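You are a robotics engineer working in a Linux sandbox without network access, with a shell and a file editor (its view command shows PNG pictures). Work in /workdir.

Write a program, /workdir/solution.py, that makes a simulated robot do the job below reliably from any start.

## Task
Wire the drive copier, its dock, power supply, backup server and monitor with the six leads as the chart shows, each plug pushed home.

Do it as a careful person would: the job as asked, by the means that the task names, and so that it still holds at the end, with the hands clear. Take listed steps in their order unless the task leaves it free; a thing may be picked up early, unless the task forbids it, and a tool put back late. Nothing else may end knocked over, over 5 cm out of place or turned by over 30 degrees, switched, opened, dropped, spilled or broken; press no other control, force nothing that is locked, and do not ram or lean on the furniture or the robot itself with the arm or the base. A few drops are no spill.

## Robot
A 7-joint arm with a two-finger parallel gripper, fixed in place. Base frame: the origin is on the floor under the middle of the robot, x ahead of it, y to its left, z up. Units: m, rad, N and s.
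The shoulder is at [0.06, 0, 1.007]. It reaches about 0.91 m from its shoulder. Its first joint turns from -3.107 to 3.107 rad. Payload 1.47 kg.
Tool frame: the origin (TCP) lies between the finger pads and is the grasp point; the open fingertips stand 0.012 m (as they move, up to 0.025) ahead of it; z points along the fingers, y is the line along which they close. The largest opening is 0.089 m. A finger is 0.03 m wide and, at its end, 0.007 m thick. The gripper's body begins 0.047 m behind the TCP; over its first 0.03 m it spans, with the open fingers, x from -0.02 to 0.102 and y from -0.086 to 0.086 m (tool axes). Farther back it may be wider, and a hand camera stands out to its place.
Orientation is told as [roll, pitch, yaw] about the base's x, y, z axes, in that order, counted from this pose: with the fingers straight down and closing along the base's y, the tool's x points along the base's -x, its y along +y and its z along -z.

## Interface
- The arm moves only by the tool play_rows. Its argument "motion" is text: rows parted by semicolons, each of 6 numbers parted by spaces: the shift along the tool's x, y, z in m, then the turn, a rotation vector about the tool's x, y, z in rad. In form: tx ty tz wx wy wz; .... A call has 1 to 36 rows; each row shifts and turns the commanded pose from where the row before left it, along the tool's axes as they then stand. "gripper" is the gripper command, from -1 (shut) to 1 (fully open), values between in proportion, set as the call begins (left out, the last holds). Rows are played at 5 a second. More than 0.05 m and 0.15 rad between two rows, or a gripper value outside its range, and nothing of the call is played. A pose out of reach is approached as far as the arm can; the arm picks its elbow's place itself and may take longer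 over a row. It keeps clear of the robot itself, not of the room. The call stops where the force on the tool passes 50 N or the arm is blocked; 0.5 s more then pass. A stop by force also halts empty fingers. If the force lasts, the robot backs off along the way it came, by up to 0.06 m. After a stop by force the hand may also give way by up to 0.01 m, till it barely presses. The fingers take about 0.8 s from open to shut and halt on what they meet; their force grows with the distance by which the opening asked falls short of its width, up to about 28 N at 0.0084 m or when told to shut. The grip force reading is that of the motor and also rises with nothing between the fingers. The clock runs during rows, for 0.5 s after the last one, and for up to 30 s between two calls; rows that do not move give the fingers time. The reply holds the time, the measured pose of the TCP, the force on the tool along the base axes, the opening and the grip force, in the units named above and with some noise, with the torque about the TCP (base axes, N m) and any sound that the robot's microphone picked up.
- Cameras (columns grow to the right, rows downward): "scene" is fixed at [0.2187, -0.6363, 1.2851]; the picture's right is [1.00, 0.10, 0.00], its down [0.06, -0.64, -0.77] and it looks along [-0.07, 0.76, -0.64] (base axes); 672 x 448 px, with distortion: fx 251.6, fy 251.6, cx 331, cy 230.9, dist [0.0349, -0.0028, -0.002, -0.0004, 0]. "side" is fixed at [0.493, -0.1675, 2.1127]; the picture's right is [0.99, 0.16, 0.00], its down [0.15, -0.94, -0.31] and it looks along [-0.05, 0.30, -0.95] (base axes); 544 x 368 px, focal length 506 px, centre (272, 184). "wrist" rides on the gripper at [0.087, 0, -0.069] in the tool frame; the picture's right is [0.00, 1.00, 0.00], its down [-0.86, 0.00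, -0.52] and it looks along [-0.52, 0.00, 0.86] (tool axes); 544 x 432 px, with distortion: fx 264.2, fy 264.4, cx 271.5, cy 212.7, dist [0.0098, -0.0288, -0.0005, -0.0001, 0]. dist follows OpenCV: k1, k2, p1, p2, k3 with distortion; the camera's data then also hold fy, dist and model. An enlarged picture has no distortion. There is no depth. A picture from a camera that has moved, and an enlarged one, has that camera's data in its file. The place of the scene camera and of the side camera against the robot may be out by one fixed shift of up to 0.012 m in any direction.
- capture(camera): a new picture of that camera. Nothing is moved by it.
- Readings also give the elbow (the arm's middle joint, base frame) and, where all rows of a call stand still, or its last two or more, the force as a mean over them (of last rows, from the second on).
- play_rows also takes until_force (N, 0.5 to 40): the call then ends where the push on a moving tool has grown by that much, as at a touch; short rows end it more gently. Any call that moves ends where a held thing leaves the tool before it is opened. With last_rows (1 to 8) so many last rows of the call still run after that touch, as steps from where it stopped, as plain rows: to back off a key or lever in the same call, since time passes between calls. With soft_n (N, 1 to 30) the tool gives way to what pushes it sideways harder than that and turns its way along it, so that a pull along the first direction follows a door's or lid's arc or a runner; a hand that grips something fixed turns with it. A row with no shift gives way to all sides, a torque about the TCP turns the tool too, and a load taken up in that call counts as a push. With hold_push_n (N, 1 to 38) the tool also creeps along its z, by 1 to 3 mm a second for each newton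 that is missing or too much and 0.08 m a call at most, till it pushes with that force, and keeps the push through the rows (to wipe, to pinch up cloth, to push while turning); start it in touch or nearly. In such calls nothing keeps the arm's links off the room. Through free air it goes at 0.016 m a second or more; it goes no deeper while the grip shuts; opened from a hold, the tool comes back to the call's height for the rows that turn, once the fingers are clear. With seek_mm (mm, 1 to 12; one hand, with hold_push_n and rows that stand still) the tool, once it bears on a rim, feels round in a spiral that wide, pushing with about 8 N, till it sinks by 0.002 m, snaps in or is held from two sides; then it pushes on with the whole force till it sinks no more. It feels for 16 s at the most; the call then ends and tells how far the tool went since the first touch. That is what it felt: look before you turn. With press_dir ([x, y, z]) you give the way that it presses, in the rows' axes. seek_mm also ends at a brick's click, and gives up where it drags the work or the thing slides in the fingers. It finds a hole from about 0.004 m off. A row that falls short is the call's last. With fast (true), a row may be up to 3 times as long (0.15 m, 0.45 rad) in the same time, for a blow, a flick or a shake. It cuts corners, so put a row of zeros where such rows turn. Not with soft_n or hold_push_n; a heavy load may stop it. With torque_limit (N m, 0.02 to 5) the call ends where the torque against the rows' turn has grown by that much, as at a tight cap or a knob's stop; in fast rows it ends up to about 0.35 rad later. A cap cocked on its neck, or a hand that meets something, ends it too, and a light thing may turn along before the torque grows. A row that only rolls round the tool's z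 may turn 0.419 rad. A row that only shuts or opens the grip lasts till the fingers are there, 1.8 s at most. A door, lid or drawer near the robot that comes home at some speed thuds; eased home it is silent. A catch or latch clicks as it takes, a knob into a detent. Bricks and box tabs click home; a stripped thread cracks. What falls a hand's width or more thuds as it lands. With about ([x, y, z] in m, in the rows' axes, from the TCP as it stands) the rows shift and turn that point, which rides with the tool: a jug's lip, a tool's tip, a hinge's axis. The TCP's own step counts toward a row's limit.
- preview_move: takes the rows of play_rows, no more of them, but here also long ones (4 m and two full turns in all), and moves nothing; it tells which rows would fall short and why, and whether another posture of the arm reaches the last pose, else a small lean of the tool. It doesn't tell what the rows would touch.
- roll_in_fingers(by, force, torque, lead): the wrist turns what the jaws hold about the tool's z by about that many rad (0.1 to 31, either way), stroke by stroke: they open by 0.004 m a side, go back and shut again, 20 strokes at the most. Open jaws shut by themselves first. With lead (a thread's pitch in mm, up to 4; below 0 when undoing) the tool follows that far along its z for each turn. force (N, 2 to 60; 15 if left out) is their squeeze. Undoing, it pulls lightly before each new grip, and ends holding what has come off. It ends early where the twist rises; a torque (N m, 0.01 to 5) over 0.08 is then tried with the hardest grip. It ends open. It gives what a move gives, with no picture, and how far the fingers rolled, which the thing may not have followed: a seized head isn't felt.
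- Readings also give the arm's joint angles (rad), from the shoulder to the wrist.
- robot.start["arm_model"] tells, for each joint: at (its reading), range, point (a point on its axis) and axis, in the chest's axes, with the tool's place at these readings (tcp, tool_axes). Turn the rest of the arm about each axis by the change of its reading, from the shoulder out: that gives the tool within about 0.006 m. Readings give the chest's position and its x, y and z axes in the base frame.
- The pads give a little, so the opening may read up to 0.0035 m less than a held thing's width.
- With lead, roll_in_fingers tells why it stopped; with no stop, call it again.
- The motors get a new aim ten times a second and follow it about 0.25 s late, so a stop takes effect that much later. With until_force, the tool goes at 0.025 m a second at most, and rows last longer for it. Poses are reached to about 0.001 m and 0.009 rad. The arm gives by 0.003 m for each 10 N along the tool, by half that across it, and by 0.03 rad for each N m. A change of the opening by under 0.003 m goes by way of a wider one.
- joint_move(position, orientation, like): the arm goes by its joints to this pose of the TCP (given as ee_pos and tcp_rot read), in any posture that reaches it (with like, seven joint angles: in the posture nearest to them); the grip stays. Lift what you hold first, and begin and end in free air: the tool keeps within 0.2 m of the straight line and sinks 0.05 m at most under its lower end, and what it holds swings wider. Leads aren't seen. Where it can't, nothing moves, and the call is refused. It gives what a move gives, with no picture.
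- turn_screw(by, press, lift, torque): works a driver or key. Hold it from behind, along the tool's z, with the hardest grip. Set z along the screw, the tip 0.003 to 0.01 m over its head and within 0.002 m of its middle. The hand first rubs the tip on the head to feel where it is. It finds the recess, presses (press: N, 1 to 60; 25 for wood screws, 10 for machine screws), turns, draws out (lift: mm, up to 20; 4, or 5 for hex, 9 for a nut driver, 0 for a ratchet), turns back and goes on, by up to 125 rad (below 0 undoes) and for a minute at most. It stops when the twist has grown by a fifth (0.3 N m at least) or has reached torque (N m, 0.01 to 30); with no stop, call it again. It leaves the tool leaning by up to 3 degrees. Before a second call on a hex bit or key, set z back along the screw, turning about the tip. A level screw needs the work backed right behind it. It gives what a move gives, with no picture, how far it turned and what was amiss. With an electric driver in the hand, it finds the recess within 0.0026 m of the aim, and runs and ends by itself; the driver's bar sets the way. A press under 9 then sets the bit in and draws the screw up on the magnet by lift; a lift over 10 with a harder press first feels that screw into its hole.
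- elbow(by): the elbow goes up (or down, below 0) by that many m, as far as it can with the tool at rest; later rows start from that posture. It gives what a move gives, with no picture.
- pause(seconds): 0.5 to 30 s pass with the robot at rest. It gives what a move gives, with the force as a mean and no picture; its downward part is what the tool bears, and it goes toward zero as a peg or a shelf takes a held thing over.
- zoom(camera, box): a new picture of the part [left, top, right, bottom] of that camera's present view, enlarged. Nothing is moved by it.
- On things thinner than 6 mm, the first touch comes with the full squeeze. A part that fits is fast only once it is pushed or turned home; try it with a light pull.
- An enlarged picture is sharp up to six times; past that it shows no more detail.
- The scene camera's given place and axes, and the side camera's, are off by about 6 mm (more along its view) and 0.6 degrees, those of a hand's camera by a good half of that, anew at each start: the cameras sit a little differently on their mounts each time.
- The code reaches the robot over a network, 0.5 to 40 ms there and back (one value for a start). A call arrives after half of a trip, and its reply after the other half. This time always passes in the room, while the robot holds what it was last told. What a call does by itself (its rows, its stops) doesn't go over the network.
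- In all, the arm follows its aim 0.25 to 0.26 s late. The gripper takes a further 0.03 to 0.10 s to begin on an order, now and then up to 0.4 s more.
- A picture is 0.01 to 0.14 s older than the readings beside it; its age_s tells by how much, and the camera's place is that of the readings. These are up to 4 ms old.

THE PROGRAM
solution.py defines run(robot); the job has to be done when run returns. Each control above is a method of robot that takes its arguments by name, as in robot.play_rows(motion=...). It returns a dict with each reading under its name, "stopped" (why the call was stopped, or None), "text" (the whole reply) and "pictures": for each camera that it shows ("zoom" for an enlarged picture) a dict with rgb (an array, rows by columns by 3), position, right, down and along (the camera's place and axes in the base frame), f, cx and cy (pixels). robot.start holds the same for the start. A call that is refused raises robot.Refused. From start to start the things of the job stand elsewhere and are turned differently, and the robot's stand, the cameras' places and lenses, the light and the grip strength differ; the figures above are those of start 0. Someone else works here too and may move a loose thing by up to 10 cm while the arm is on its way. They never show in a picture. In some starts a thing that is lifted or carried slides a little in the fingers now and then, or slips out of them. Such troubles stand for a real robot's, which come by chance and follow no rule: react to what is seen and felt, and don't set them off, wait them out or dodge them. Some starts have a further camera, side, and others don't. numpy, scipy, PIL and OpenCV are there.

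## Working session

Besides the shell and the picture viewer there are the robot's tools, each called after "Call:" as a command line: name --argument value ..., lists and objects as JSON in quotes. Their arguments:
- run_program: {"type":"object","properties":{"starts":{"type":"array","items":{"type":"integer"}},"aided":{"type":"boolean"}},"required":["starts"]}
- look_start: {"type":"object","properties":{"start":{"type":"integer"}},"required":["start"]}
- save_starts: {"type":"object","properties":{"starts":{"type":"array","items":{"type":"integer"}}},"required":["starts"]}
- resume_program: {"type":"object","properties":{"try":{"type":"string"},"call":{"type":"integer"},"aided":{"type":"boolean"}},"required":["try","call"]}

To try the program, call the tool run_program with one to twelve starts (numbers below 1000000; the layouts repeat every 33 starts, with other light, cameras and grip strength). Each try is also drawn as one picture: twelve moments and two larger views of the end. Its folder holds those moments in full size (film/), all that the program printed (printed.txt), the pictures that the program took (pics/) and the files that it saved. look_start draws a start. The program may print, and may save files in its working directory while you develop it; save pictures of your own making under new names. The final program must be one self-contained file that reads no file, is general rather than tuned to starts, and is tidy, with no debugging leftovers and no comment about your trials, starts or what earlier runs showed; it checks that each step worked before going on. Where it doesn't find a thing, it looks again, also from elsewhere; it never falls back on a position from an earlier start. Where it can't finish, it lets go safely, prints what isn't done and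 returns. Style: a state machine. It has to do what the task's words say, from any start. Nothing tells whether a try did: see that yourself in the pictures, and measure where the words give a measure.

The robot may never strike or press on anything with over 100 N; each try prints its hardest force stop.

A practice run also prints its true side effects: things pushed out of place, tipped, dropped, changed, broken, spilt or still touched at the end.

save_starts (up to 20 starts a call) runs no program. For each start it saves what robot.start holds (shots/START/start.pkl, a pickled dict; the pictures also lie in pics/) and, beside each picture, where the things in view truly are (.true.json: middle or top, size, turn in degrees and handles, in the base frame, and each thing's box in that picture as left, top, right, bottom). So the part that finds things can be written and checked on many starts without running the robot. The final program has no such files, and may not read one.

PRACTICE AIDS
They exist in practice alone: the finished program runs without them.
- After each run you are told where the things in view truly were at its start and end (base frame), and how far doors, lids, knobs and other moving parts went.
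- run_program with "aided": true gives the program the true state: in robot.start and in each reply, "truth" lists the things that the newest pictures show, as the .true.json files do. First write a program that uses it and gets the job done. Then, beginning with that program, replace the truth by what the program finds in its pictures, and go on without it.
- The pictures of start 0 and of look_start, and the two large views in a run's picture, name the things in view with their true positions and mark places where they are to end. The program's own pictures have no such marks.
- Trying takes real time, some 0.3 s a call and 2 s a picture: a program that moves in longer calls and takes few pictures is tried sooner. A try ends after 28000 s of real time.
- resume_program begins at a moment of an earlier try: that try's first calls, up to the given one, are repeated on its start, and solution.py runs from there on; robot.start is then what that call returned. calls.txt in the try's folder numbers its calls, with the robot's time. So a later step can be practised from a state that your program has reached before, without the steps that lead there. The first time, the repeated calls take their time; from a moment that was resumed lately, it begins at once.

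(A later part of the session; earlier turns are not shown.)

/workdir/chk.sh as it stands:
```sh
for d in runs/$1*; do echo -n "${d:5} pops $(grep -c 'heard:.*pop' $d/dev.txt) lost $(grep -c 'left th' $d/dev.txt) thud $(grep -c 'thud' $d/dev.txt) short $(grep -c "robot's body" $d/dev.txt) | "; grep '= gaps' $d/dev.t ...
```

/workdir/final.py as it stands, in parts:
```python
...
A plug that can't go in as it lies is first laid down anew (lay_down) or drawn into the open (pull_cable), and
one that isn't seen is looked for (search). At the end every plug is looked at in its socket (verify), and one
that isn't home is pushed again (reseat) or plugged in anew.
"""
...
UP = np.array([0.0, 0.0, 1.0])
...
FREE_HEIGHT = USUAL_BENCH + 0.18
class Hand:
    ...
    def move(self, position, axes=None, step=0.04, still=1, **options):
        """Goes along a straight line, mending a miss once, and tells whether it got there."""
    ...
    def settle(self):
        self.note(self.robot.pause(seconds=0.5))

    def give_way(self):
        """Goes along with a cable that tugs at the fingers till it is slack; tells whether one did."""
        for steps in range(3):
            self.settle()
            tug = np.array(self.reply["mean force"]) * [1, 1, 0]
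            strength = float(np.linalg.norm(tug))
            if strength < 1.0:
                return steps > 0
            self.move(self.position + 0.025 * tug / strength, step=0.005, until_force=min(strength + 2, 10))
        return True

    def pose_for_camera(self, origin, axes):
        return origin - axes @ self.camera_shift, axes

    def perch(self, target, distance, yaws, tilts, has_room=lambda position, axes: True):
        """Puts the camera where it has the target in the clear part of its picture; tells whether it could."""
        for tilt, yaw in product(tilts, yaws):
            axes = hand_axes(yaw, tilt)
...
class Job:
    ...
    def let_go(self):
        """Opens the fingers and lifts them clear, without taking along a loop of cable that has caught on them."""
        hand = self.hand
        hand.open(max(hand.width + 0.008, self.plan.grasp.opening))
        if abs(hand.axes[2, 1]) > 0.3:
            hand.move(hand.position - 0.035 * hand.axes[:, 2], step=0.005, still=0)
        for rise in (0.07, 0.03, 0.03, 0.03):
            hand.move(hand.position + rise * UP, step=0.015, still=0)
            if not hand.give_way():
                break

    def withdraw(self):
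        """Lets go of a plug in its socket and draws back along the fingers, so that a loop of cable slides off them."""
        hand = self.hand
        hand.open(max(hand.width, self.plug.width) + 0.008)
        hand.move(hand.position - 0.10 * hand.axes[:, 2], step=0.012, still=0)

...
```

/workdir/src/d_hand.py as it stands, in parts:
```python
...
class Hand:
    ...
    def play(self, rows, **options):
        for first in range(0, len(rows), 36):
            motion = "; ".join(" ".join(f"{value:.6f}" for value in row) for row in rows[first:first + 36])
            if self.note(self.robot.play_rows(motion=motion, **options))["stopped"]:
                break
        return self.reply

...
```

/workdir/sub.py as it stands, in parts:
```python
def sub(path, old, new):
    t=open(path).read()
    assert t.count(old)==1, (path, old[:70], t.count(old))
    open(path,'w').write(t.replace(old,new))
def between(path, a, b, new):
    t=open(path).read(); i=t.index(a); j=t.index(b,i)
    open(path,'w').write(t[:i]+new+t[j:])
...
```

```bash
cd /workdir; r=$(ls -d runs/*_start177 | tail -1); echo $r; grep -A70 "STATE pull_cable" $r/dev.txt | grep -vE "^  File|^    [a-z]|Traceback" | sed -E 's/ q \[[^]]*\]//; s/play_rows //; s/pause settle<//' | cut -c1-140 | head -45; cat t_show.py
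```

```text
runs/039_start177
STATE pull_cable #31 pic 8 real 30
   #32 move<pull_cable t 853.6 p [0.7092, -0.0041, 0.7824] F [-0.4, 0.4, -0.8] w 0.0027  
   #33 move<pull_cable t 857.4 p [0.6484, -0.0287, 0.7836] F [1.5, 1.5, -0.6] w 0.0027 STOP 
   #34 give_way<pull_cable t 858.4 p [0.6486, -0.029, 0.7825] F [1.4, 1.8, 0.4] M [1.56, 1.7, -0.08] w 0.0027  
   #35 move<give_way<pull_cable t 860.4 p [0.6666, -0.0122, 0.7795] F [-0.1, -0.2, -0.6] w 0.0029  
   #36 move<give_way<pull_cable t 861.3 p [0.665, -0.0103, 0.7839] F [0.3, 0.7, -1.3] w 0.0029  
   #37 give_way<pull_cable t 862.3 p [0.665, -0.0104, 0.7838] F [0.3, 0.5, 0.2] M [-0.06, -0.1, -0.17] w 0.0029  
   #38 move<pull_cable t 864.1 p [0.664, -0.0098, 0.7708] F [0.4, 0.4, -0.3] w 0.0031  
  = shot before
   #39 capture look<shot<_l<pull_cable pic 8
   #40 capture shot<_l<pull_cable pic 9
   #41 zoom shot<_l<pull_cable pic 10
   #42 open<let_go<_l<pull_cable t 865.3 p [0.664, -0.0097, 0.7706] F [0.9, -0.2, -0.3] w 0.0148  
   #43 move<let_go<_l<pull_cable t 866.9 p [0.6643, -0.0105, 0.8402] F [0.3, 0.2, -0.5] w 0.0148  
   #44 give_way<let_go<_l t 867.9 p [0.6645, -0.0106, 0.84] F [0.6, 0.0, -0.4] M [0.26, 0.04, -0.27] w 0.0148  
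  = shot after
   #45 capture look<shot<_l<pull_cable pic 11
   #46 capture shot<_l<pull_cable pic 12
   #47 zoom shot<_l<pull_cable pic 13
   #48 move<_l<pull_cable t 869.8 p [0.6653, -0.0102, 0.8609] F [0.6, 0.8, -0.4] w 0.0148  
   #49 give_way<_l<pull_cable t 870.8 p [0.6652, -0.0103, 0.8606] F [0.5, 1.5, -0.6] M [0.46, 0.37, -0.5] w 0.0148  
   #50 move<_l<pull_cable t 872.6 p [0.6645, -0.0096, 0.8802] F [1.4, 2.4, -0.8] w 0.0148  
   #51 give_way<_l<pull_cable t 873.6 p [0.6645, -0.0096, 0.88] F [1.3, 1.2, -1.4] M [1.33, 1.77, -1.36] w 0.0148  
   #52 move<give_way<_l<pull_cable t 875.5 p [0.679, 0.0095, 0.8802] F [0.4, 0.3, 1.2] w 0.0148  
   #53 give_way<_l<pull_cable t 876.6 p [0.6789, 0.0094, 0.8802] F [0.6, 0.0, -0.7] M [0.02, 0.09, 0.21] w 0.0148  
   #54 move<_l<pull_cable t 878.3 p [0.6791, 0.0096, 0.9003] F [0.1, -0.4, 0.4] w 0.0148  
   #55 give_way<_l<pull_cable t 879.3 p [0.6791, 0.0096, 0.9] F [-0.3, -0.4, 0.2] M [0.2, -0.01, -0.13] w 0.0148  
  = shot higher
   #56 capture look<shot<_l<pull_cable pic 14
   #57 capture shot<_l<pull_cable pic 15
   #58 zoom shot<_l<pull_cable pic 16
    ~~~~~~~~~~~^^
                    ^^^^^^^^^^^
<run_path>._Done

STORY 9  0y CRASH
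import pickle,sys,cv2,numpy as np
ims=[]
for a in sys.argv[1:]:
    run,ks=a.split(':'); L=pickle.load(open('runs/%s/log.pkl'%run,'rb'))['log']
    for k in ks.split(','):
        im=cv2.imdecode(L[int(k)][2]['rgb'],1)[...,::-1]; s=min(420/im.shape[1],380/im.shape[0]); im=cv2.resize(im,None,fx=s,fy=s)
        c=np.zeros((380,420,3),np.uint8); c[:im.shape[0],:im.shape[1]]=im; cv2.putText(c,run[-3:]+':'+k,(5,20),0,0.6,(0,255,255),2); ims.append(c)
while len(ims)%3: ims.append(0*ims[0])
cv2.imwrite('v/a.png',np.vstack([np.hstack(ims[i:i+3]) for i in range(0,len(ims),3)]))
```

```bash
cd /workdir && python3 t_show.py 039_start177:8,11,14,10,13,16
```

```text
(no output)
```

View /workdir/v/a.png

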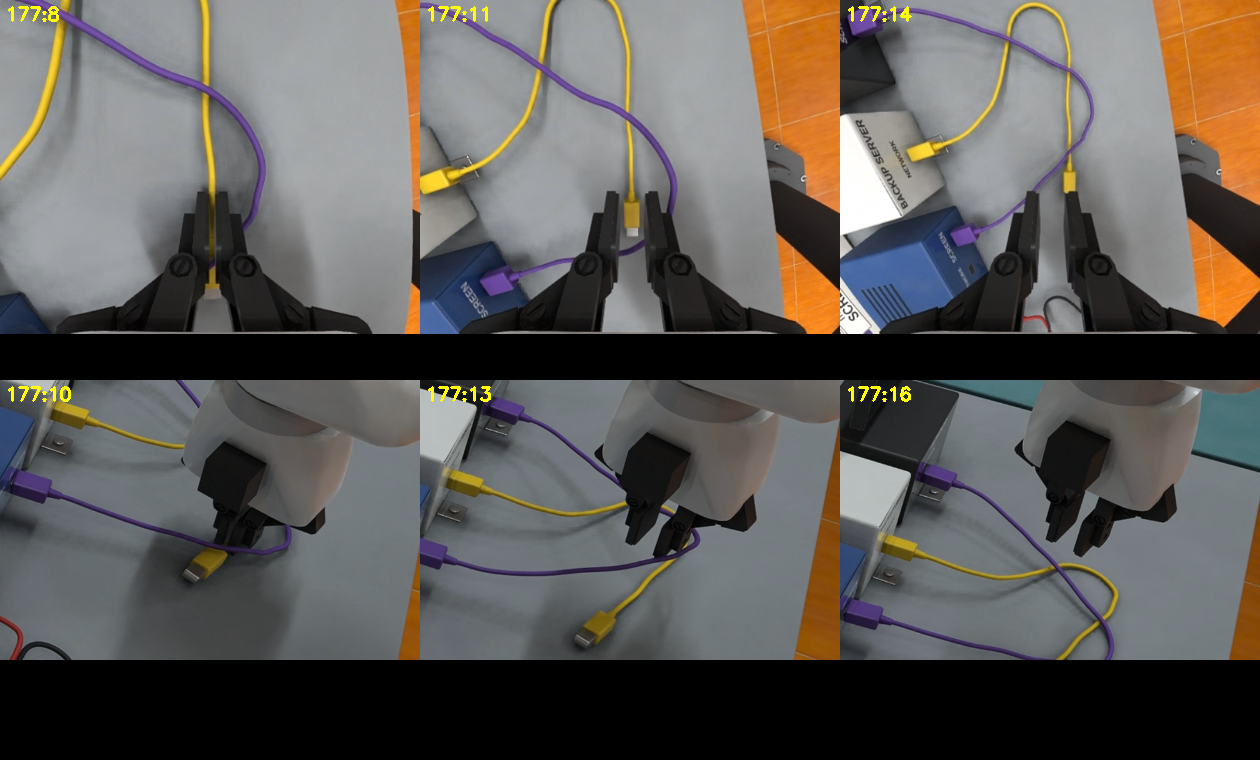

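```bash
cd /workdir && python3 - <<'E'
from sub import *
between(H,'    def give_way(self):','    def pose_for_camera(','''    def give_way(self):
        """Goes along with a cable that tugs at the fingers, till it is slack."""
        for _ in range(3):
            self.settle()
            tug = np.array(self.reply["mean force"]) * [1, 1, 0]
            strength = float(np.linalg.norm(tug))
            if strength < 1.0:
                break
            self.move(self.position + 0.025 * tug / strength, step=0.005, until_force=min(strength + 2, 10))

    def slip_free(self):
        """Rises in short steps, so that a loop of cable that has caught on a finger slides off before it grows taut."""
        for height in np.arange(self.position[2] + 0.02, FREE_HEIGHT + 0.03, 0.02):
            self.give_way()
            self.move(np.r_[self.position[:2], height], step=0.01, still=0)

''')
between(G,'        for rise in (0.07,','\n    def withdraw','''        hand.move(hand.position + 0.06 * UP, step=0.015, still=0)
        hand.slip_free()
''')
sub(G,'''        """Opens the fingers and lifts them clear, without taking along a loop of cable that has caught on them."""
''','')
sub(A,'''one that isn't seen is looked for (search). At the end every plug is looked at in its socket (verify), and one
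that isn't home is pushed again (reseat) or plugged in anew.''','''one that isn't seen or made out is looked for again (search) or moved by its lead (stir). At the end every plug is
looked at in its socket (verify), and one that isn't home is pushed again (reseat) or plugged in anew.''')
E
sed -n '/def let_go/,/def withdraw/p' src/g_job.py; ./mk.sh; awk 'length($0)>130' final.py; cp -r src src_v9
```

```text
    def let_go(self):
        hand = self.hand
        hand.open(max(hand.width + 0.008, self.plan.grasp.opening))
        if abs(hand.axes[2, 1]) > 0.3:
            hand.move(hand.position - 0.035 * hand.axes[:, 2], step=0.005, still=0)
        hand.move(hand.position + 0.06 * UP, step=0.015, still=0)
        hand.slip_free()

    def withdraw(self):
1885 solution.py
```

Call:
run_program --starts '[212,213,214,215,216,217,218,219,220,221,234,243]'

```text
start 212: the program ran to its end; ended at 955 s after 586 calls; force stops 0; side effects: none; picture: runs/040_start212/film.png
truly, at the start (base frame, m): red lead middle [0.268, 0.483, 0.743]; red plug middle [0.126, 0.548, 0.745], turned 66.0 degrees; red plug middle [0.147, 0.595, 0.745], turned 66.0 degrees; green lead middle [0.214, 0.385, 0.742]; green plug middle [0.054, 0.403, 0.745], turned 74.0 degrees; green plug middle [0.068, 0.453, 0.745], turned 74.0 degrees; white lead middle [0.498, 0.112, 0.744]; white plug middle [0.411, 0.166, 0.746], turned 43.0 degrees; white plug middle [0.45, 0.203, 0.746], turned 43.0 degrees; black lead middle [0.409, 0.158, 0.743]; black plug middle [0.328, 0.221, 0.746], turned 38.0 degrees; black plug middle [0.369, 0.253, 0.746], turned 38.0 degrees; yellow lead middle [0.654, 0.035, 0.744]; yellow plug middle [0.578, 0.1, 0.746], turned 61.0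 degrees; yellow plug middle [0.603, 0.146, 0.746], turned 61.0 degrees; purple lead middle [0.724, -0.092, 0.743]
truly, at the end (base frame, m): red lead middle [0.318, 0.384, 0.752]; red plug middle [0.218, 0.579, 0.774], turned 135.0 degrees; red plug middle [0.487, 0.31, 0.773], turned -45.0 degrees; green lead middle [0.334, 0.342, 0.766]; green plug middle [0.253, 0.543, 0.773], turned -45.0 degrees; green plug middle [0.522, 0.275, 0.773], turned -45.0 degrees; white lead middle [0.267, 0.42, 0.76]; white plug middle [0.289, 0.508, 0.775], turned -45.0 degrees; white plug middle [0.351, 0.446, 0.774], turned -45.0 degrees; black lead middle [0.358, 0.303, 0.759]; black plug middle [0.389, 0.408, 0.774], turned -45.0 degrees; black plug middle [0.451, 0.345, 0.775], turned -45.0 degrees; yellow lead middle [0.53, 0.12, 0.754]; yellow plug middle [0.559, 0.241, 0.774], turned -45.0 degrees; yellow plug middle [0.672, 0.127, 0.774], turned -45.0 degrees; purple lead middle [0.599, 0.037, 0.756]
12 F.. 2rL. 4rkp+.... 9yL.... V

start 213: the program ran to its end; ended at 1080 s after 713 calls; force stops 0; side effects: none; picture: runs/040_start213/film.png
truly, at the start (base frame, m): red lead middle [0.475, -0.168, 0.742]; red plug middle [0.438, -0.01, 0.745], turned 4.0 degrees; red plug middle [0.49, -0.007, 0.745], turned 4.0 degrees; green lead middle [0.351, -0.11, 0.742]; green plug middle [0.304, 0.045, 0.745], turned 8.0 degrees; green plug middle [0.355, 0.052, 0.745], turned 8.0 degrees; white lead middle [0.407, -0.434, 0.743]; white plug middle [0.371, -0.338, 0.746], turned 6.0 degrees; white plug middle [0.422, -0.333, 0.746], turned 6.0 degrees; black lead middle [0.28, -0.399, 0.743]; black plug middle [0.275, -0.297, 0.746],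 turned -11.0 degrees; black plug middle [0.326, -0.307, 0.746], turned -11.0 degrees; yellow lead middle [0.47, -0.66, 0.743]; yellow plug middle [0.411, -0.566, 0.746], turned 33.0 degrees; yellow plug middle [0.455, -0.538, 0.746], turned 33.0 degrees; purple lead middle [0.34, -0.696, 0.743]
truly, at the end (base frame, m): red lead middle [0.415, -0.108, 0.756]; red plug middle [0.513, 0.105, 0.774], turned -89.0 degrees; red plug middle [0.513, -0.275, 0.774], turned -91.0 degrees; green lead middle [0.421, -0.149, 0.761]; green plug middle [0.513, 0.055, 0.774], turned -90.0 degrees; green plug middle [0.514, -0.325, 0.774], turned -90.0 degrees; white lead middle [0.437, -0.043, 0.757]; white plug middle [0.514, 0.005, 0.774], turned -90.0 degrees; white plug middle [0.514, -0.083, 0.774], turned -90.0 degrees; black lead middle [0.415, -0.18, 0.77]; black plug middle [0.514, -0.137, 0.774], turned -90.0 degrees; black plug middle [0.514, -0.225, 0.774], turned -90.0 degrees; yellow lead middle [0.424, -0.468, 0.761]; yellow plug middle [0.516, -0.535, 0.774], turned -90.0 degrees; yellow plug middle [0.516, -0.375, 0.774], turned -90.0 degrees; purple lead middle [0.425, -0.546, 0.762]
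12 F 0rC 1rL.... 6pL.... 11yL.... VR V

start 214: the program ran to its end; ended at 1117 s after 718 calls; force stops 0; side effects: none; picture: runs/040_start214/film.png
truly, at the start (base frame, m): red lead middle [0.358, 0.43, 0.742]; red plug middle [0.243, 0.501, 0.745], turned 83.0 degrees; red plug middle [0.249, 0.553, 0.745], turned 83.0 degrees; green lead middle [0.162, 0.461, 0.742]; green plug middle [0.092, 0.607, 0.745], turned 16.0 degrees; green plug middle [0.142, 0.621, 0.745], turned 16.0 degrees; white lead middle [0.539, 0.257, 0.743]; white plug middle [0.44, 0.28, 0.746], turned 62.0 degrees; white plug middle [0.464, 0.326, 0.746], turned 62.0 degrees; black lead middle [0.474, 0.164, 0.743]; black plug middle [0.378, 0.2, 0.746], turned 55.0 degrees; black plug middle [0.408, 0.242, 0.746], turned 55.0 degrees; yellow lead middle [0.695, 0.113, 0.743]; yellow plug middle [0.586, 0.154, 0.746], turned 62.0 degrees; yellow plug middle [0.61, 0.2, 0.746], turned 62.0 degrees; purple lead middle [0.604, -0.073, 0.743]
truly, at the end (base frame, m): red lead middle [0.276, 0.445, 0.751]; red plug middle [0.218, 0.649, 0.773], turned -44.0 degrees; red plug middle [0.487, 0.381, 0.774], turned -45.0 degrees; green lead middle [0.301, 0.391, 0.754]; green plug middle [0.253, 0.614, 0.773], turned -45.0 degrees; green plug middle [0.522, 0.345, 0.774], turned -45.0 degrees; white lead middle [0.282, 0.548, 0.755]; white plug middle [0.289, 0.579, 0.774], turned -46.0 degrees; white plug middle [0.351, 0.517, 0.774], turned -45.0 degrees; black lead middle [0.356, 0.376, 0.757]; black plug middle [0.389, 0.478, 0.774], turned -45.0 degrees; black plug middle [0.451, 0.416, 0.773], turned -45.0 degrees; yellow lead middle [0.537, 0.178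, 0.756]; yellow plug middle [0.559, 0.311, 0.774], turned -44.0 degrees; yellow plug middle [0.672, 0.198, 0.774], turned -45.0 degrees; purple lead middle [0.597, 0.111, 0.758]
12 F 0rL... 4wL..... 10yL. 12yC... V

start 215: the program ran to its end; ended at 807 s after 503 calls; force stops 0; side effects: none; picture: runs/040_start215/film.png
truly, at the start (base frame, m): red lead middle [0.3, 0.388, 0.742]; red plug middle [0.18, 0.501, 0.745], turned 10.0 degrees; red plug middle [0.231, 0.511, 0.745], turned 10.0 degrees; green lead middle [0.287, 0.309, 0.742]; green plug middle [0.149, 0.394, 0.745], turned 49.0 degrees; green plug middle [0.183, 0.434, 0.745], turned 49.0 degrees; white lead middle [0.558, 0.098, 0.743]; white plug middle [0.521, 0.194, 0.746], turned 7.0 degrees; white plug middle [0.573, 0.2, 0.746], turned 7.0 degrees; black lead middle [0.416, 0.095, 0.743]; black plug middle [0.366, 0.185, 0.746], turned 15.0 degrees; black plug middle [0.417, 0.198, 0.746], turned 15.0 degrees; yellow lead middle [0.706, 0.009, 0.743]; yellow plug middle [0.615, 0.087, 0.746], turned 36.0 degrees; yellow plug middle [0.657, 0.118, 0.746], turned 36.0 degrees; purple lead middle [0.683, -0.105, 0.743]
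truly, at the end (base frame, m): red lead middle [0.371, 0.411, 0.754]; red plug middle [0.253, 0.614, 0.773], turned -45.0 degrees; red plug middle [0.522, 0.345, 0.773], turned -46.0 degrees; green lead middle [0.335, 0.357, 0.753]; green plug middle [0.289, 0.579, 0.774], turned -45.0 degrees; green plug middle [0.557, 0.31, 0.773], turned -46.0 degrees; white lead middle [0.285, 0.476, 0.766]; white plug middle [0.324, 0.543, 0.773], turned 135.0 degrees; white plug middle [0.387, 0.481, 0.774], turned -45.0 degrees; black lead middle [0.389, 0.342, 0.759]; black plug middle [0.425, 0.443, 0.774], turned -45.0 degrees; black plug middle [0.487, 0.381, 0.775], turned -45.0 degrees; yellow lead middle [0.577, 0.139, 0.757]; yellow plug middle [0.594, 0.276, 0.774], turned -45.0 degrees; yellow plug middle [0.708, 0.163, 0.774], turned -45.0 degrees; purple lead middle [0.633, 0.074, 0.755]
12 F............ V

start 216: the program ran to its end; ended at 1065 s after 687 calls; force stops 0; side effects: none; picture: runs/040_start216/film.png
truly, at the start (base frame, m): red lead middle [0.343, 0.287, 0.745]; red plug middle [0.244, 0.404, 0.745], turned 43.0 degrees; red plug middle [0.277, 0.44, 0.745], turned 24.0 degrees; green lead middle [0.287, 0.227, 0.742]; green plug middle [0.171, 0.341, 0.745], turned 37.0 degrees; green plug middle [0.213, 0.369, 0.745], turned 31.0 degrees; white lead middle [0.534, 0.188, 0.743]; white plug middle [0.432, 0.197, 0.746], turned 71.0 degrees; white plug middle [0.449, 0.246, 0.746], turned 71.0 degrees; black lead middle [0.566, 0.061, 0.743]; black plug middle [0.476, 0.11, 0.746], turned 47.0 degrees; black plug middle [0.512, 0.148, 0.746], turned 47.0 degrees; yellow lead middle [0.711, -0.086, 0.743];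 yellow plug middle [0.665, 0.024, 0.746], turned 10.0 degrees; yellow plug middle [0.716, 0.033, 0.746], turned 10.0 degrees; purple lead middle [0.65, -0.184, 0.743]
truly, at the end (base frame, m): red lead middle [0.327, 0.32, 0.754]; red plug middle [0.253, 0.543, 0.774], turned -44.0 degrees; red plug middle [0.522, 0.275, 0.774], turned -45.0 degrees; green lead middle [0.338, 0.282, 0.753]; green plug middle [0.289, 0.508, 0.773], turned -45.0 degrees; green plug middle [0.558, 0.239, 0.774], turned -45.0 degrees; white lead middle [0.322, 0.44, 0.76]; white plug middle [0.324, 0.473, 0.774], turned 79.0 degrees; white plug middle [0.386, 0.411, 0.774], turned -47.0 degrees; black lead middle [0.42, 0.258, 0.757]; black plug middle [0.425, 0.371, 0.774], turned -42.0 degrees; black plug middle [0.487, 0.31, 0.773], turned -45.0 degrees; yellow lead middle [0.575, 0.07, 0.757]; yellow plug middle [0.594, 0.205, 0.774], turned -45.0 degrees; yellow plug middle [0.707, 0.092, 0.774], turned -45.0 degrees; purple lead middle [0.633, 0.003, 0.756]
12 F........ 8wC. 10wC.. 13gBx 14gBx. V

start 217: the program ran to its end; ended at 1466 s after 925 calls; force stops 1, the hardest at 50 N; side effects: none; picture: runs/040_start217/film.png
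truly, at the start (base frame, m): red lead middle [0.38, 0.472, 0.742]; red plug middle [0.229, 0.531, 0.745], turned 59.0 degrees; red plug middle [0.255, 0.575, 0.745], turned 60.0 degrees; green lead middle [0.169, 0.394, 0.74]; green plug middle [0.09, 0.535, 0.745], turned 20.0 degrees; green plug middle [0.139, 0.553, 0.745], turned 20.0 degrees; white lead middle [0.55, 0.188, 0.763]; white plug middle [0.507, 0.244, 0.746], turned 16.0 degrees; white plug middle [0.557, 0.258, 0.746], turned 16.0 degrees; black lead middle [0.484, 0.25, 0.743]; black plug middle [0.432, 0.312, 0.746], turned 52.0 degrees; black plug middle [0.464, 0.353, 0.746], turned 52.0 degrees; yellow lead middle [0.696, 0.071, 0.743]; yellow plug middle [0.624, 0.167, 0.746], turned 24.0 degrees; yellow plug middle [0.672, 0.188, 0.746], turned 24.0 degrees; purple lead middle [0.653, -0.027, 0.743]
truly, at the end (base frame, m): red lead middle [0.382, 0.471, 0.763]; red plug middle [0.289, 0.65, 0.774], turned -45.0 degrees; red plug middle [0.557, 0.381, 0.775], turned -46.0 degrees; green lead middle [0.372, 0.392, 0.752]; green plug middle [0.324, 0.614, 0.773], turned -45.0 degrees; green plug middle [0.593, 0.346, 0.774], turned -45.0 degrees; white lead middle [0.377, 0.468, 0.77]; white plug middle [0.36, 0.577, 0.774], turned -43.0 degrees; white plug middle [0.422, 0.515, 0.774], turned -42.0 degrees; black lead middle [0.416, 0.428, 0.773]; black plug middle [0.46, 0.478, 0.774], turned -45.0 degrees; black plug middle [0.522, 0.416, 0.774], turned -45.0 degrees; yellow lead middle [0.615, 0.173, 0.756]; yellow plug middle [0.63, 0.311, 0.774], turned -45.0 degrees; yellow plug middle [0.743, 0.198, 0.774], turned -45.0 degrees; purple lead middle [0.683, 0.204, 0.776]
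12 F. 1wkp+. 3bBx 4bx 5bC 6bC. 8rBx 9rC..... 15yC 16ykpkp+.. VRRkRR V

start 218: the program ran to its end; ended at 971 s after 593 calls; force stops 0; side effects: none; picture: runs/040_start218/film.png
truly, at the start (base frame, m): red lead middle [0.317, 0.367, 0.742]; red plug middle [0.19, 0.468, 0.745], turned 42.0 degrees; red plug middle [0.229, 0.502, 0.745], turned 42.0 degrees; green lead middle [0.302, 0.28, 0.742]; green plug middle [0.159, 0.356, 0.745], turned 53.0 degrees; green plug middle [0.191, 0.397, 0.745], turned 53.0 degrees; white lead middle [0.52, 0.149, 0.743]; white plug middle [0.439, 0.212, 0.746], turned 38.0 degrees; white plug middle [0.48, 0.243, 0.746], turned 38.0 degrees; black lead middle [0.425, -0.02, 0.742]; black plug middle [0.387, 0.075, 0.746], turned 7.0 degrees; black plug middle [0.438, 0.082, 0.746], turned 7.0 degrees; yellow lead middle [0.684, -0.001, 0.743]; yellow plug middle [0.578, 0.053, 0.746], turned 50.0 degrees; yellow plug middle [0.611, 0.094, 0.746], turned 50.0 degrees; purple lead middle [0.653, -0.073, 0.743]
truly, at the end (base frame, m): red lead middle [0.333, 0.377, 0.759]; red plug middle [0.254, 0.543, 0.775], turned -44.0 degrees; red plug middle [0.521, 0.275, 0.773], turned -48.0 degrees; green lead middle [0.349, 0.297, 0.759]; green plug middle [0.289, 0.508, 0.774], turned -45.0 degrees; green plug middle [0.557, 0.239, 0.774], turned -46.0 degrees; white lead middle [0.303, 0.434, 0.757]; white plug middle [0.325, 0.472, 0.775], turned -42.0 degrees; white plug middle [0.386, 0.411, 0.774], turned -45.0 degrees; black lead middle [0.398, 0.265, 0.756]; black plug middle [0.425, 0.372, 0.774], turned -44.0 degrees; black plug middle [0.487, 0.31, 0.774], turned -45.0 degrees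; yellow lead middle [0.577, 0.068, 0.758]; yellow plug middle [0.594, 0.205, 0.774], turned -45.0 degrees; yellow plug middle [0.708, 0.092, 0.774], turned -45.0 degrees; purple lead middle [0.633, 0.003, 0.755]
12 F.. 2rL......... 12yC. V

start 219: the program ran to its end; ended at 1203 s after 740 calls; force stops 0; side effects: none; picture: runs/040_start219/film.png
truly, at the start (base frame, m): red lead middle [0.262, 0.428, 0.742]; red plug middle [0.151, 0.517, 0.745], turned 72.0 degrees; red plug middle [0.166, 0.567, 0.745], turned 72.0 degrees; green lead middle [0.225, 0.331, 0.742]; green plug middle [0.115, 0.404, 0.745], turned 83.0 degrees; green plug middle [0.121, 0.456, 0.745], turned 83.0 degrees; white lead middle [0.491, 0.215, 0.743]; white plug middle [0.406, 0.272, 0.746], turned 41.0 degrees; white plug middle [0.445, 0.307, 0.746], turned 41.0 degrees; black lead middle [0.359, 0.239, 0.743]; black plug middle [0.28, 0.304, 0.746], turned 36.0 degrees; black plug middle [0.322, 0.335, 0.746], turned 36.0 degrees; yellow lead middle [0.675, -0.002, 0.743]; yellow plug middle [0.571, 0.056, 0.746], turned 48.0 degrees; yellow plug middle [0.606, 0.095, 0.746], turned 48.0 degrees; purple lead middle [0.541, -0.146, 0.738]
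truly, at the end (base frame, m): red lead middle [0.303, 0.394, 0.768]; red plug middle [0.218, 0.579, 0.774], turned -45.0 degrees; red plug middle [0.487, 0.31, 0.774], turned -46.0 degrees; green lead middle [0.296, 0.326, 0.754]; green plug middle [0.254, 0.543, 0.774], turned -45.0 degrees; green plug middle [0.522, 0.275, 0.774], turned -45.0 degrees; white lead middle [0.293, 0.4, 0.774]; white plug middle [0.29, 0.507, 0.774], turned 136.0 degrees; white plug middle [0.351, 0.446, 0.774], turned -45.0 degrees; black lead middle [0.355, 0.306, 0.76]; black plug middle [0.389, 0.408, 0.775], turned -45.0 degrees; black plug middle [0.452, 0.346, 0.774], turned -45.0 degrees; yellow lead middle [0.542, 0.103, 0.757]; yellow plug middle [0.559, 0.241, 0.774], turned -45.0 degrees; yellow plug middle [0.672, 0.128, 0.774], turned -45.0 degrees; purple lead middle [0.598, 0.039, 0.756]
12 F.... 4bC. 6bC 7bkpkppp~L. 9rL...... V

start 220: the program ran to its end; ended at 988 s after 614 calls; force stops 0; side effects: none; picture: runs/040_start220/film.png
truly, at the start (base frame, m): red lead middle [0.233, 0.54, 0.743]; red plug middle [0.141, 0.643, 0.745], turned 63.0 degrees; red plug middle [0.164, 0.689, 0.745], turned 63.0 degrees; green lead middle [0.281, 0.389, 0.742]; green plug middle [0.159, 0.495, 0.745], turned 40.0 degrees; green plug middle [0.199, 0.528, 0.745], turned 40.0 degrees; white lead middle [0.498, 0.231, 0.743]; white plug middle [0.416, 0.259, 0.746], turned 77.0 degrees; white plug middle [0.427, 0.31, 0.746], turned 78.0 degrees; black lead middle [0.405, 0.164, 0.743]; black plug middle [0.31, 0.204, 0.746], turned 53.0 degrees; black plug middle [0.342, 0.245, 0.746], turned 53.0 degrees; yellow lead middle [0.666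, 0.147, 0.743]; yellow plug middle [0.564, 0.204, 0.746], turned 52.0 degrees; yellow plug middle [0.596, 0.245, 0.746], turned 52.0 degrees; purple lead middle [0.599, -0.051, 0.743]
truly, at the end (base frame, m): red lead middle [0.291, 0.449, 0.753]; red plug middle [0.218, 0.649, 0.774], turned -44.0 degrees; red plug middle [0.487, 0.381, 0.774], turned -45.0 degrees; green lead middle [0.326, 0.422, 0.759]; green plug middle [0.253, 0.614, 0.774], turned -45.0 degrees; green plug middle [0.522, 0.346, 0.774], turned -47.0 degrees; white lead middle [0.308, 0.482, 0.769]; white plug middle [0.289, 0.578, 0.774], turned -43.0 degrees; white plug middle [0.352, 0.516, 0.774], turned -42.0 degrees; black lead middle [0.362, 0.372, 0.756]; black plug middle [0.389, 0.478, 0.773], turned -45.0 degrees; black plug middle [0.452, 0.416, 0.774], turned -45.0 degrees; yellow lead middle [0.539, 0.176, 0.757]; yellow plug middle [0.559, 0.311, 0.774], turned -45.0 degrees; yellow plug middle [0.672, 0.198, 0.774], turned -45.0 degrees; purple lead middle [0.597, 0.11, 0.756]
12 F 0rL...... 7yC.... 12gC.. V

start 221: the program ran to its end; ended at 2131 s after 1393 calls; force stops 0; side effects: none; picture: runs/040_start221/film.png
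truly, at the start (base frame, m): red lead middle [0.372, 0.426, 0.742]; red plug middle [0.257, 0.498, 0.745], turned 82.0 degrees; red plug middle [0.264, 0.55, 0.745], turned 82.0 degrees; green lead middle [0.248, 0.392, 0.742]; green plug middle [0.157, 0.513, 0.745], turned 44.0 degrees; green plug middle [0.194, 0.549, 0.745], turned 44.0 degrees; white lead middle [0.564, 0.254, 0.743]; white plug middle [0.471, 0.285, 0.746], turned 64.0 degrees; white plug middle [0.493, 0.332, 0.746], turned 64.0 degrees; black lead middle [0.446, 0.055, 0.743]; black plug middle [0.395, 0.144, 0.746], turned 15.0 degrees; black plug middle [0.445, 0.158, 0.746], turned 15.0 degrees; yellow lead middle [0.717, 0.016, 0.744]; yellow plug middle [0.645, 0.109, 0.746], turned 26.0 degrees; yellow plug middle [0.692, 0.131, 0.746], turned 26.0 degrees; purple lead middle [0.762, -0.071, 0.743]
truly, at the end (base frame, m): red lead middle [0.368, 0.392, 0.76]; red plug middle [0.289, 0.579, 0.774], turned -45.0 degrees; red plug middle [0.557, 0.31, 0.773], turned -47.0 degrees; green lead middle [0.366, 0.33, 0.752]; green plug middle [0.324, 0.543, 0.774], turned -45.0 degrees; green plug middle [0.593, 0.275, 0.774], turned -45.0 degrees; white lead middle [0.324, 0.413, 0.776]; white plug middle [0.422, 0.446, 0.773], turned -162.0 degrees; white plug middle [0.359, 0.508, 0.773], turned -137.0 degrees; black lead middle [0.456, 0.373, 0.759]; black plug middle [0.46, 0.407, 0.774], turned -43.0 degrees; black plug middle [0.522, 0.346, 0.774], turned -45.0 degrees; yellow lead middle [0.64, 0.09, 0.76]; yellow plug middle [0.63, 0.24, 0.774], turned -44.0 degrees; yellow plug middle [0.743, 0.127, 0.774], turned -45.0 degrees; purple lead middle [0.664, 0.055, 0.758]
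12 F 0wL 1bC 2pC 3pL.. 6wC 7rL.. 10wL 11bC 12wC 13wx 14wx 15bL.. 18wx 19wx.... 24wC 25wx 26wC 27wx 28wx 29wL. 31wC. V

start 234: the program ran to its end; ended at 1260 s after 843 calls; force stops 0; side effects: none; picture: runs/040_start234/film.png
truly, at the start (base frame, m): red lead middle [0.409, 0.285, 0.742]; red plug middle [0.325, 0.419, 0.745], turned 29.0 degrees; red plug middle [0.369, 0.444, 0.745], turned 22.0 degrees; green lead middle [0.436, 0.206, 0.745]; green plug middle [0.289, 0.284, 0.745], turned 56.0 degrees; green plug middle [0.315, 0.299, 0.745], turned 48.0 degrees; white lead middle [0.679, 0.092, 0.743]; white plug middle [0.577, 0.103, 0.746], turned 69.0 degrees; white plug middle [0.596, 0.152, 0.746], turned 69.0 degrees; black lead middle [0.564, 0.222, 0.743]; black plug middle [0.469, 0.26, 0.746], turned 53.0 degrees; black plug middle [0.498, 0.301, 0.746], turned 55.0 degrees; yellow lead middle [0.803, -0.073, 0.743]; yellow plug middle [0.734, 0.025, 0.746], turned 22.0 degrees; yellow plug middle [0.783, 0.044, 0.746], turned 22.0 degrees; purple lead middle [0.738, -0.108, 0.743]
truly, at the end (base frame, m): red lead middle [0.441, 0.274, 0.751]; red plug middle [0.36, 0.508, 0.774], turned -45.0 degrees; red plug middle [0.628, 0.239, 0.774], turned -45.0 degrees; green lead middle [0.442, 0.25, 0.753]; green plug middle [0.395, 0.473, 0.774], turned -45.0 degrees; green plug middle [0.663, 0.204, 0.773], turned -45.0 degrees; white lead middle [0.399, 0.356, 0.761]; white plug middle [0.43, 0.438, 0.774], turned -45.0 degrees; white plug middle [0.493, 0.375, 0.774], turned -45.0 degrees; black lead middle [0.516, 0.227, 0.755]; black plug middle [0.531, 0.337, 0.774], turned -44.0 degrees; black plug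 middle [0.593, 0.275, 0.774], turned -45.0 degrees; yellow lead middle [0.693, 0.028, 0.758]; yellow plug middle [0.701, 0.17, 0.774], turned -45.0 degrees; yellow plug middle [0.814, 0.057, 0.774], turned -44.0 degrees; purple lead middle [0.73, -0.022, 0.756]
12 F 0pC 1pL..... 7bC. 9yC 10yC.. 13wC.. 16gC.. VR V

start 243: the program ran to its end; ended at 1152 s after 708 calls; force stops 0; side effects: none; picture: runs/040_start243/film.png
truly, at the start (base frame, m): red lead middle [0.434, 0.36, 0.742]; red plug middle [0.303, 0.456, 0.745], turned 45.0 degrees; red plug middle [0.34, 0.492, 0.745], turned 45.0 degrees; green lead middle [0.343, 0.26, 0.742]; green plug middle [0.215, 0.329, 0.745], turned 75.0 degrees; green plug middle [0.228, 0.379, 0.745], turned 75.0 degrees; white lead middle [0.566, 0.222, 0.743]; white plug middle [0.472, 0.264, 0.746], turned 52.0 degrees; white plug middle [0.504, 0.305, 0.746], turned 52.0 degrees; black lead middle [0.599, -0.04, 0.743]; black plug middle [0.525, 0.01, 0.746], turned 17.0 degrees; black plug middle [0.575, 0.025, 0.746], turned 17.0 degrees; yellow lead middle [0.775, -0.059, 0.743]; yellow plug middle [0.693, 0.027, 0.746], turned 34.0 degrees; yellow plug middle [0.737, 0.055, 0.746], turned 30.0 degrees; purple lead middle [0.745, -0.173, 0.743]
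truly, at the end (base frame, m): red lead middle [0.436, 0.289, 0.763]; red plug middle [0.36, 0.507, 0.774], turned -44.0 degrees; red plug middle [0.628, 0.239, 0.774], turned -45.0 degrees; green lead middle [0.438, 0.256, 0.753]; green plug middle [0.395, 0.473, 0.774], turned -45.0 degrees; green plug middle [0.664, 0.204, 0.774], turned -45.0 degrees; white lead middle [0.405, 0.329, 0.763]; white plug middle [0.43, 0.437, 0.774], turned -45.0 degrees; white plug middle [0.493, 0.375, 0.774], turned -45.0 degrees; black lead middle [0.531, 0.233, 0.772]; black plug middle [0.531, 0.337, 0.775], turned -45.0 degrees; black plug middle [0.593, 0.275, 0.773], turned -45.0 degrees; yellow lead middle [0.682, 0.033, 0.757]; yellow plug middle [0.701, 0.17, 0.774], turned -44.0 degrees; yellow plug middle [0.814, 0.057, 0.774], turned -45.0 degrees; purple lead middle [0.736, -0.031, 0.754]
12 F 0rL.. 3wC 4wC.. 7pL........ V
```

```bash
cd /workdir; bash chk.sh 040 | cut -c1-260; grep -nE "F \[[^]]*\b-?[3-9][0-9]\.[0-9]|force on the tool|passed" runs/040_start217/dev.txt | cut -c1-260 | head
```

```text
040_start212 pops 0 lost 0 thud 0 short 0 | -0.5 0.0 0.3 -0.3 -0.0 0.3 0.2 0.1 -0.0 -0.2 -0.0 -1.0 
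040_start213 pops 0 lost 0 thud 1 short 0 | 0.2 0.3 -0.1 0.1 0.5 0.0 0.2 0.2 0.1 0.2 -0.7 0.5 
040_start214 pops 0 lost 0 thud 0 short 0 | 0.2 0.1 -0.1 -0.2 -0.1 0.3 -0.2 -0.3 -0.1 0.2 0.3 -0.1 
040_start215 pops 0 lost 0 thud 0 short 0 | 0.4 -1.0 -0.1 -0.1 0.2 -0.1 0.3 0.4 -0.1 -0.2 0.3 -0.2 
040_start216 pops 0 lost 0 thud 0 short 5 | -0.7 0.1 -0.3 -0.4 0.1 0.1 -0.1 -0.2 -0.1 -0.3 0.1 0.1 
040_start217 pops 0 lost 1 thud 0 short 0 | -0.7 -0.1 0.6 0.2 -0.1 -0.3 -0.0 -0.2 -0.1 -0.0 -0.5 -0.2 
040_start218 pops 0 lost 0 thud 0 short 0 | -0.2 -1.0 0.1 -0.5 -0.2 0.0 0.4 0.0 -0.2 -0.8 -0.4 -0.4 
040_start219 pops 0 lost 0 thud 0 short 2 | -0.9 -1.2 -0.5 -0.7 -0.1 -0.4 -0.4 -0.5 -0.5 -0.3 -0.6 -0.9 
040_start220 pops 0 lost 0 thud 1 short 0 | 0.1 0.0 -0.1 -0.1 0.3 0.1 0.0 0.1 0.1 0.1 0.0 -0.2 
040_start221 pops 0 lost 0 thud 0 short 0 | 0.3 0.3 0.3 -0.2 0.2 0.0 0.4 0.2 0.3 -0.1 -0.1 0.4 
040_start234 pops 0 lost 0 thud 0 short 0 | -0.7 -1.0 -0.6 -0.5 -0.2 -0.4 -0.3 -0.0 -0.4 -0.3 0.2 -0.4 
040_start243 pops 0 lost 0 thud 0 short 0 | -0.4 -1.1 -0.8 -0.9 -0.3 -0.0 -0.4 -0.5 -0.3 -0.2 -0.5 0.5 
883:   #756 play_rows open<withdraw<release t 1219.9 p [0.6156, 0.2963, 0.7941] F [-2.7, -0.6, 0.0] w 0.0178 q [-0.1  0.8  0.8  1.9  1.3 -0.2 -1.9] STOP ['stopped in row 1: the force on the tool passed its limit at 50 N (the readings are from after the stop); 
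```

```bash
cd /workdir && sed -n 870,892p runs/040_start217/dev.txt | cut -c1-220; cat mk.sh; wc -l src/*.py
```

```text
   #749 play_rows move<push t 1198.1 p [0.5993, 0.2796, 0.789] F [-0.6, -0.5, -0.8] w 0.0151 q [-0.2  0.8  0.9  2.   1.3 -0.3 -1.9]  
  = nose (-0.5 -19.6 -14.7) -> align
STATE align #749 pic 129 real 1480
   #750 play_rows move<goes<align t 1199.6 p [0.5852, 0.2667, 0.7969] F [0.7, 0.9, 0.8] w 0.0151 q [-0.6  1.2  1.3  2.2  0.7 -0.7 -1.8]  
   #752 zoom look<measure_in_hand<_m<align pic 129
  = inhand vs held: d (-7.2 0.0 0.4) pitch 2.4 fit 0.85 w 15.1
   #753 play_rows move<goes<align t 1202.5 p [0.6033, 0.2846, 0.7966] F [-0.1, -1.2, 0.2] w 0.0151 q [-0.5  1.1  1.3  2.1  0.9 -0.6 -1.8]  
STATE push #753 pic 130 real 1491
   #754 play_rows press<push t 1216.8 p [0.6144, 0.2957, 0.7939] F [0.2, -0.1, 2.4] w 0.0151 q [-0.3  0.9  1.   2.   1.2 -0.4 -1.8] STOP ['the tool went since the first touch: [0.0078, 0.0084, -0.0024]', 'stopped in row 
   #755 play_rows press<rock_home<_r<push t 1218.3 p [0.6168, 0.2976, 0.7939] F [-18.2, -14.8, 10.1] w 0.0151 q [-0.2  0.8  0.9  1.9  1.3 -0.3 -1.9]  ['heard: snap']
  = rock from 3.4 True
  = nose (0.0 -0.9 -7.1) -> release
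STATE release #755 pic 130 real 1525
   #756 play_rows open<withdraw<release t 1219.9 p [0.6156, 0.2963, 0.7941] F [-2.7, -0.6, 0.0] w 0.0178 q [-0.1  0.8  0.8  1.9  1.3 -0.2 -1.9] STOP ['stopped in row 1: the force on the tool passed its limit at 50 N (the
   #757 play_rows move<withdraw<release t 1221.1 p [0.6067, 0.2864, 0.8171] F [1.5, 0.2, 1.6] w 0.0159 q [-0.2  0.7  0.8  2.   1.4 -0.2 -1.8] STOP ['stopped in row 4: the held thing left the tool; the commanded pose is n
STATE survey #757 pic 130 real 1531
   #758 play_rows move<rise<swing_to<swing t 1222.3 p [0.6045, 0.2882, 0.9179] F [0.3, 0.0, -0.4] w 0.0159 q [ 0.2  0.3  0.3  2.1  0.9  0.2 -1.2]  
   #759 play_rows move<rise<swing_to<swing t 1223.0 p [0.6077, 0.2854, 0.9202] F [0.4, -0.9, 1.0] w 0.0159 q [ 0.2  0.3  0.3  2.1  1.   0.2 -1.2]  
   #760 joint_move joint_move<swing_to<swing<perch t 1224.9 p [0.6219, 0.0347, 1.0894] F [-0.5, 0.2, -0.1] w 0.0159 q [-0.1  0.1  0.1  1.6  0.2  1.2 -0.8]  
   #762 zoom look<scan<survey pic 130
   #763 zoom look<scan<survey pic 131
   #764 joint_move joint_move<swing_to<swing<perch t 1228.8 p [0.2613, 0.3958, 1.0898] F [0.3, -0.7, 0.0] w 0.0159 q [ 0.6 -0.4  0.5  2.1  0.1  1.1  0.2]  
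   #766 zoom look<scan<survey pic 132
#!/bin/bash
cd /workdir
cat src/a_core.py src/b_bench.py src/c_plugs.py src/d_hand.py src/e_survey.py src/f_plan.py src/g_job.py > final.py
if [ "$1" = final ]; then cp final.py solution.py; else cat final.py src/x_dev.py src/x_job.py > solution.py; fi
python3 -c "import solution" && wc -l solution.py
   209 src/a_core.py
   207 src/b_bench.py
   337 src/c_plugs.py
   131 src/d_hand.py
    54 src/e_survey.py
   346 src/f_plan.py
   492 src/g_job.py
    46 src/x_arm.py
    32 src/x_dev.py
    32 src/x_e1.py
    16 src/x_e2.py
    20 src/x_e3.py
    11 src/x_e4.py
    16 src/x_e5.py
     5 src/x_force.py
    77 src/x_job.py
    17 src/x_peek.py
    19 src/x_s2.py
    87 src/x_survey.py
  2154 total
```

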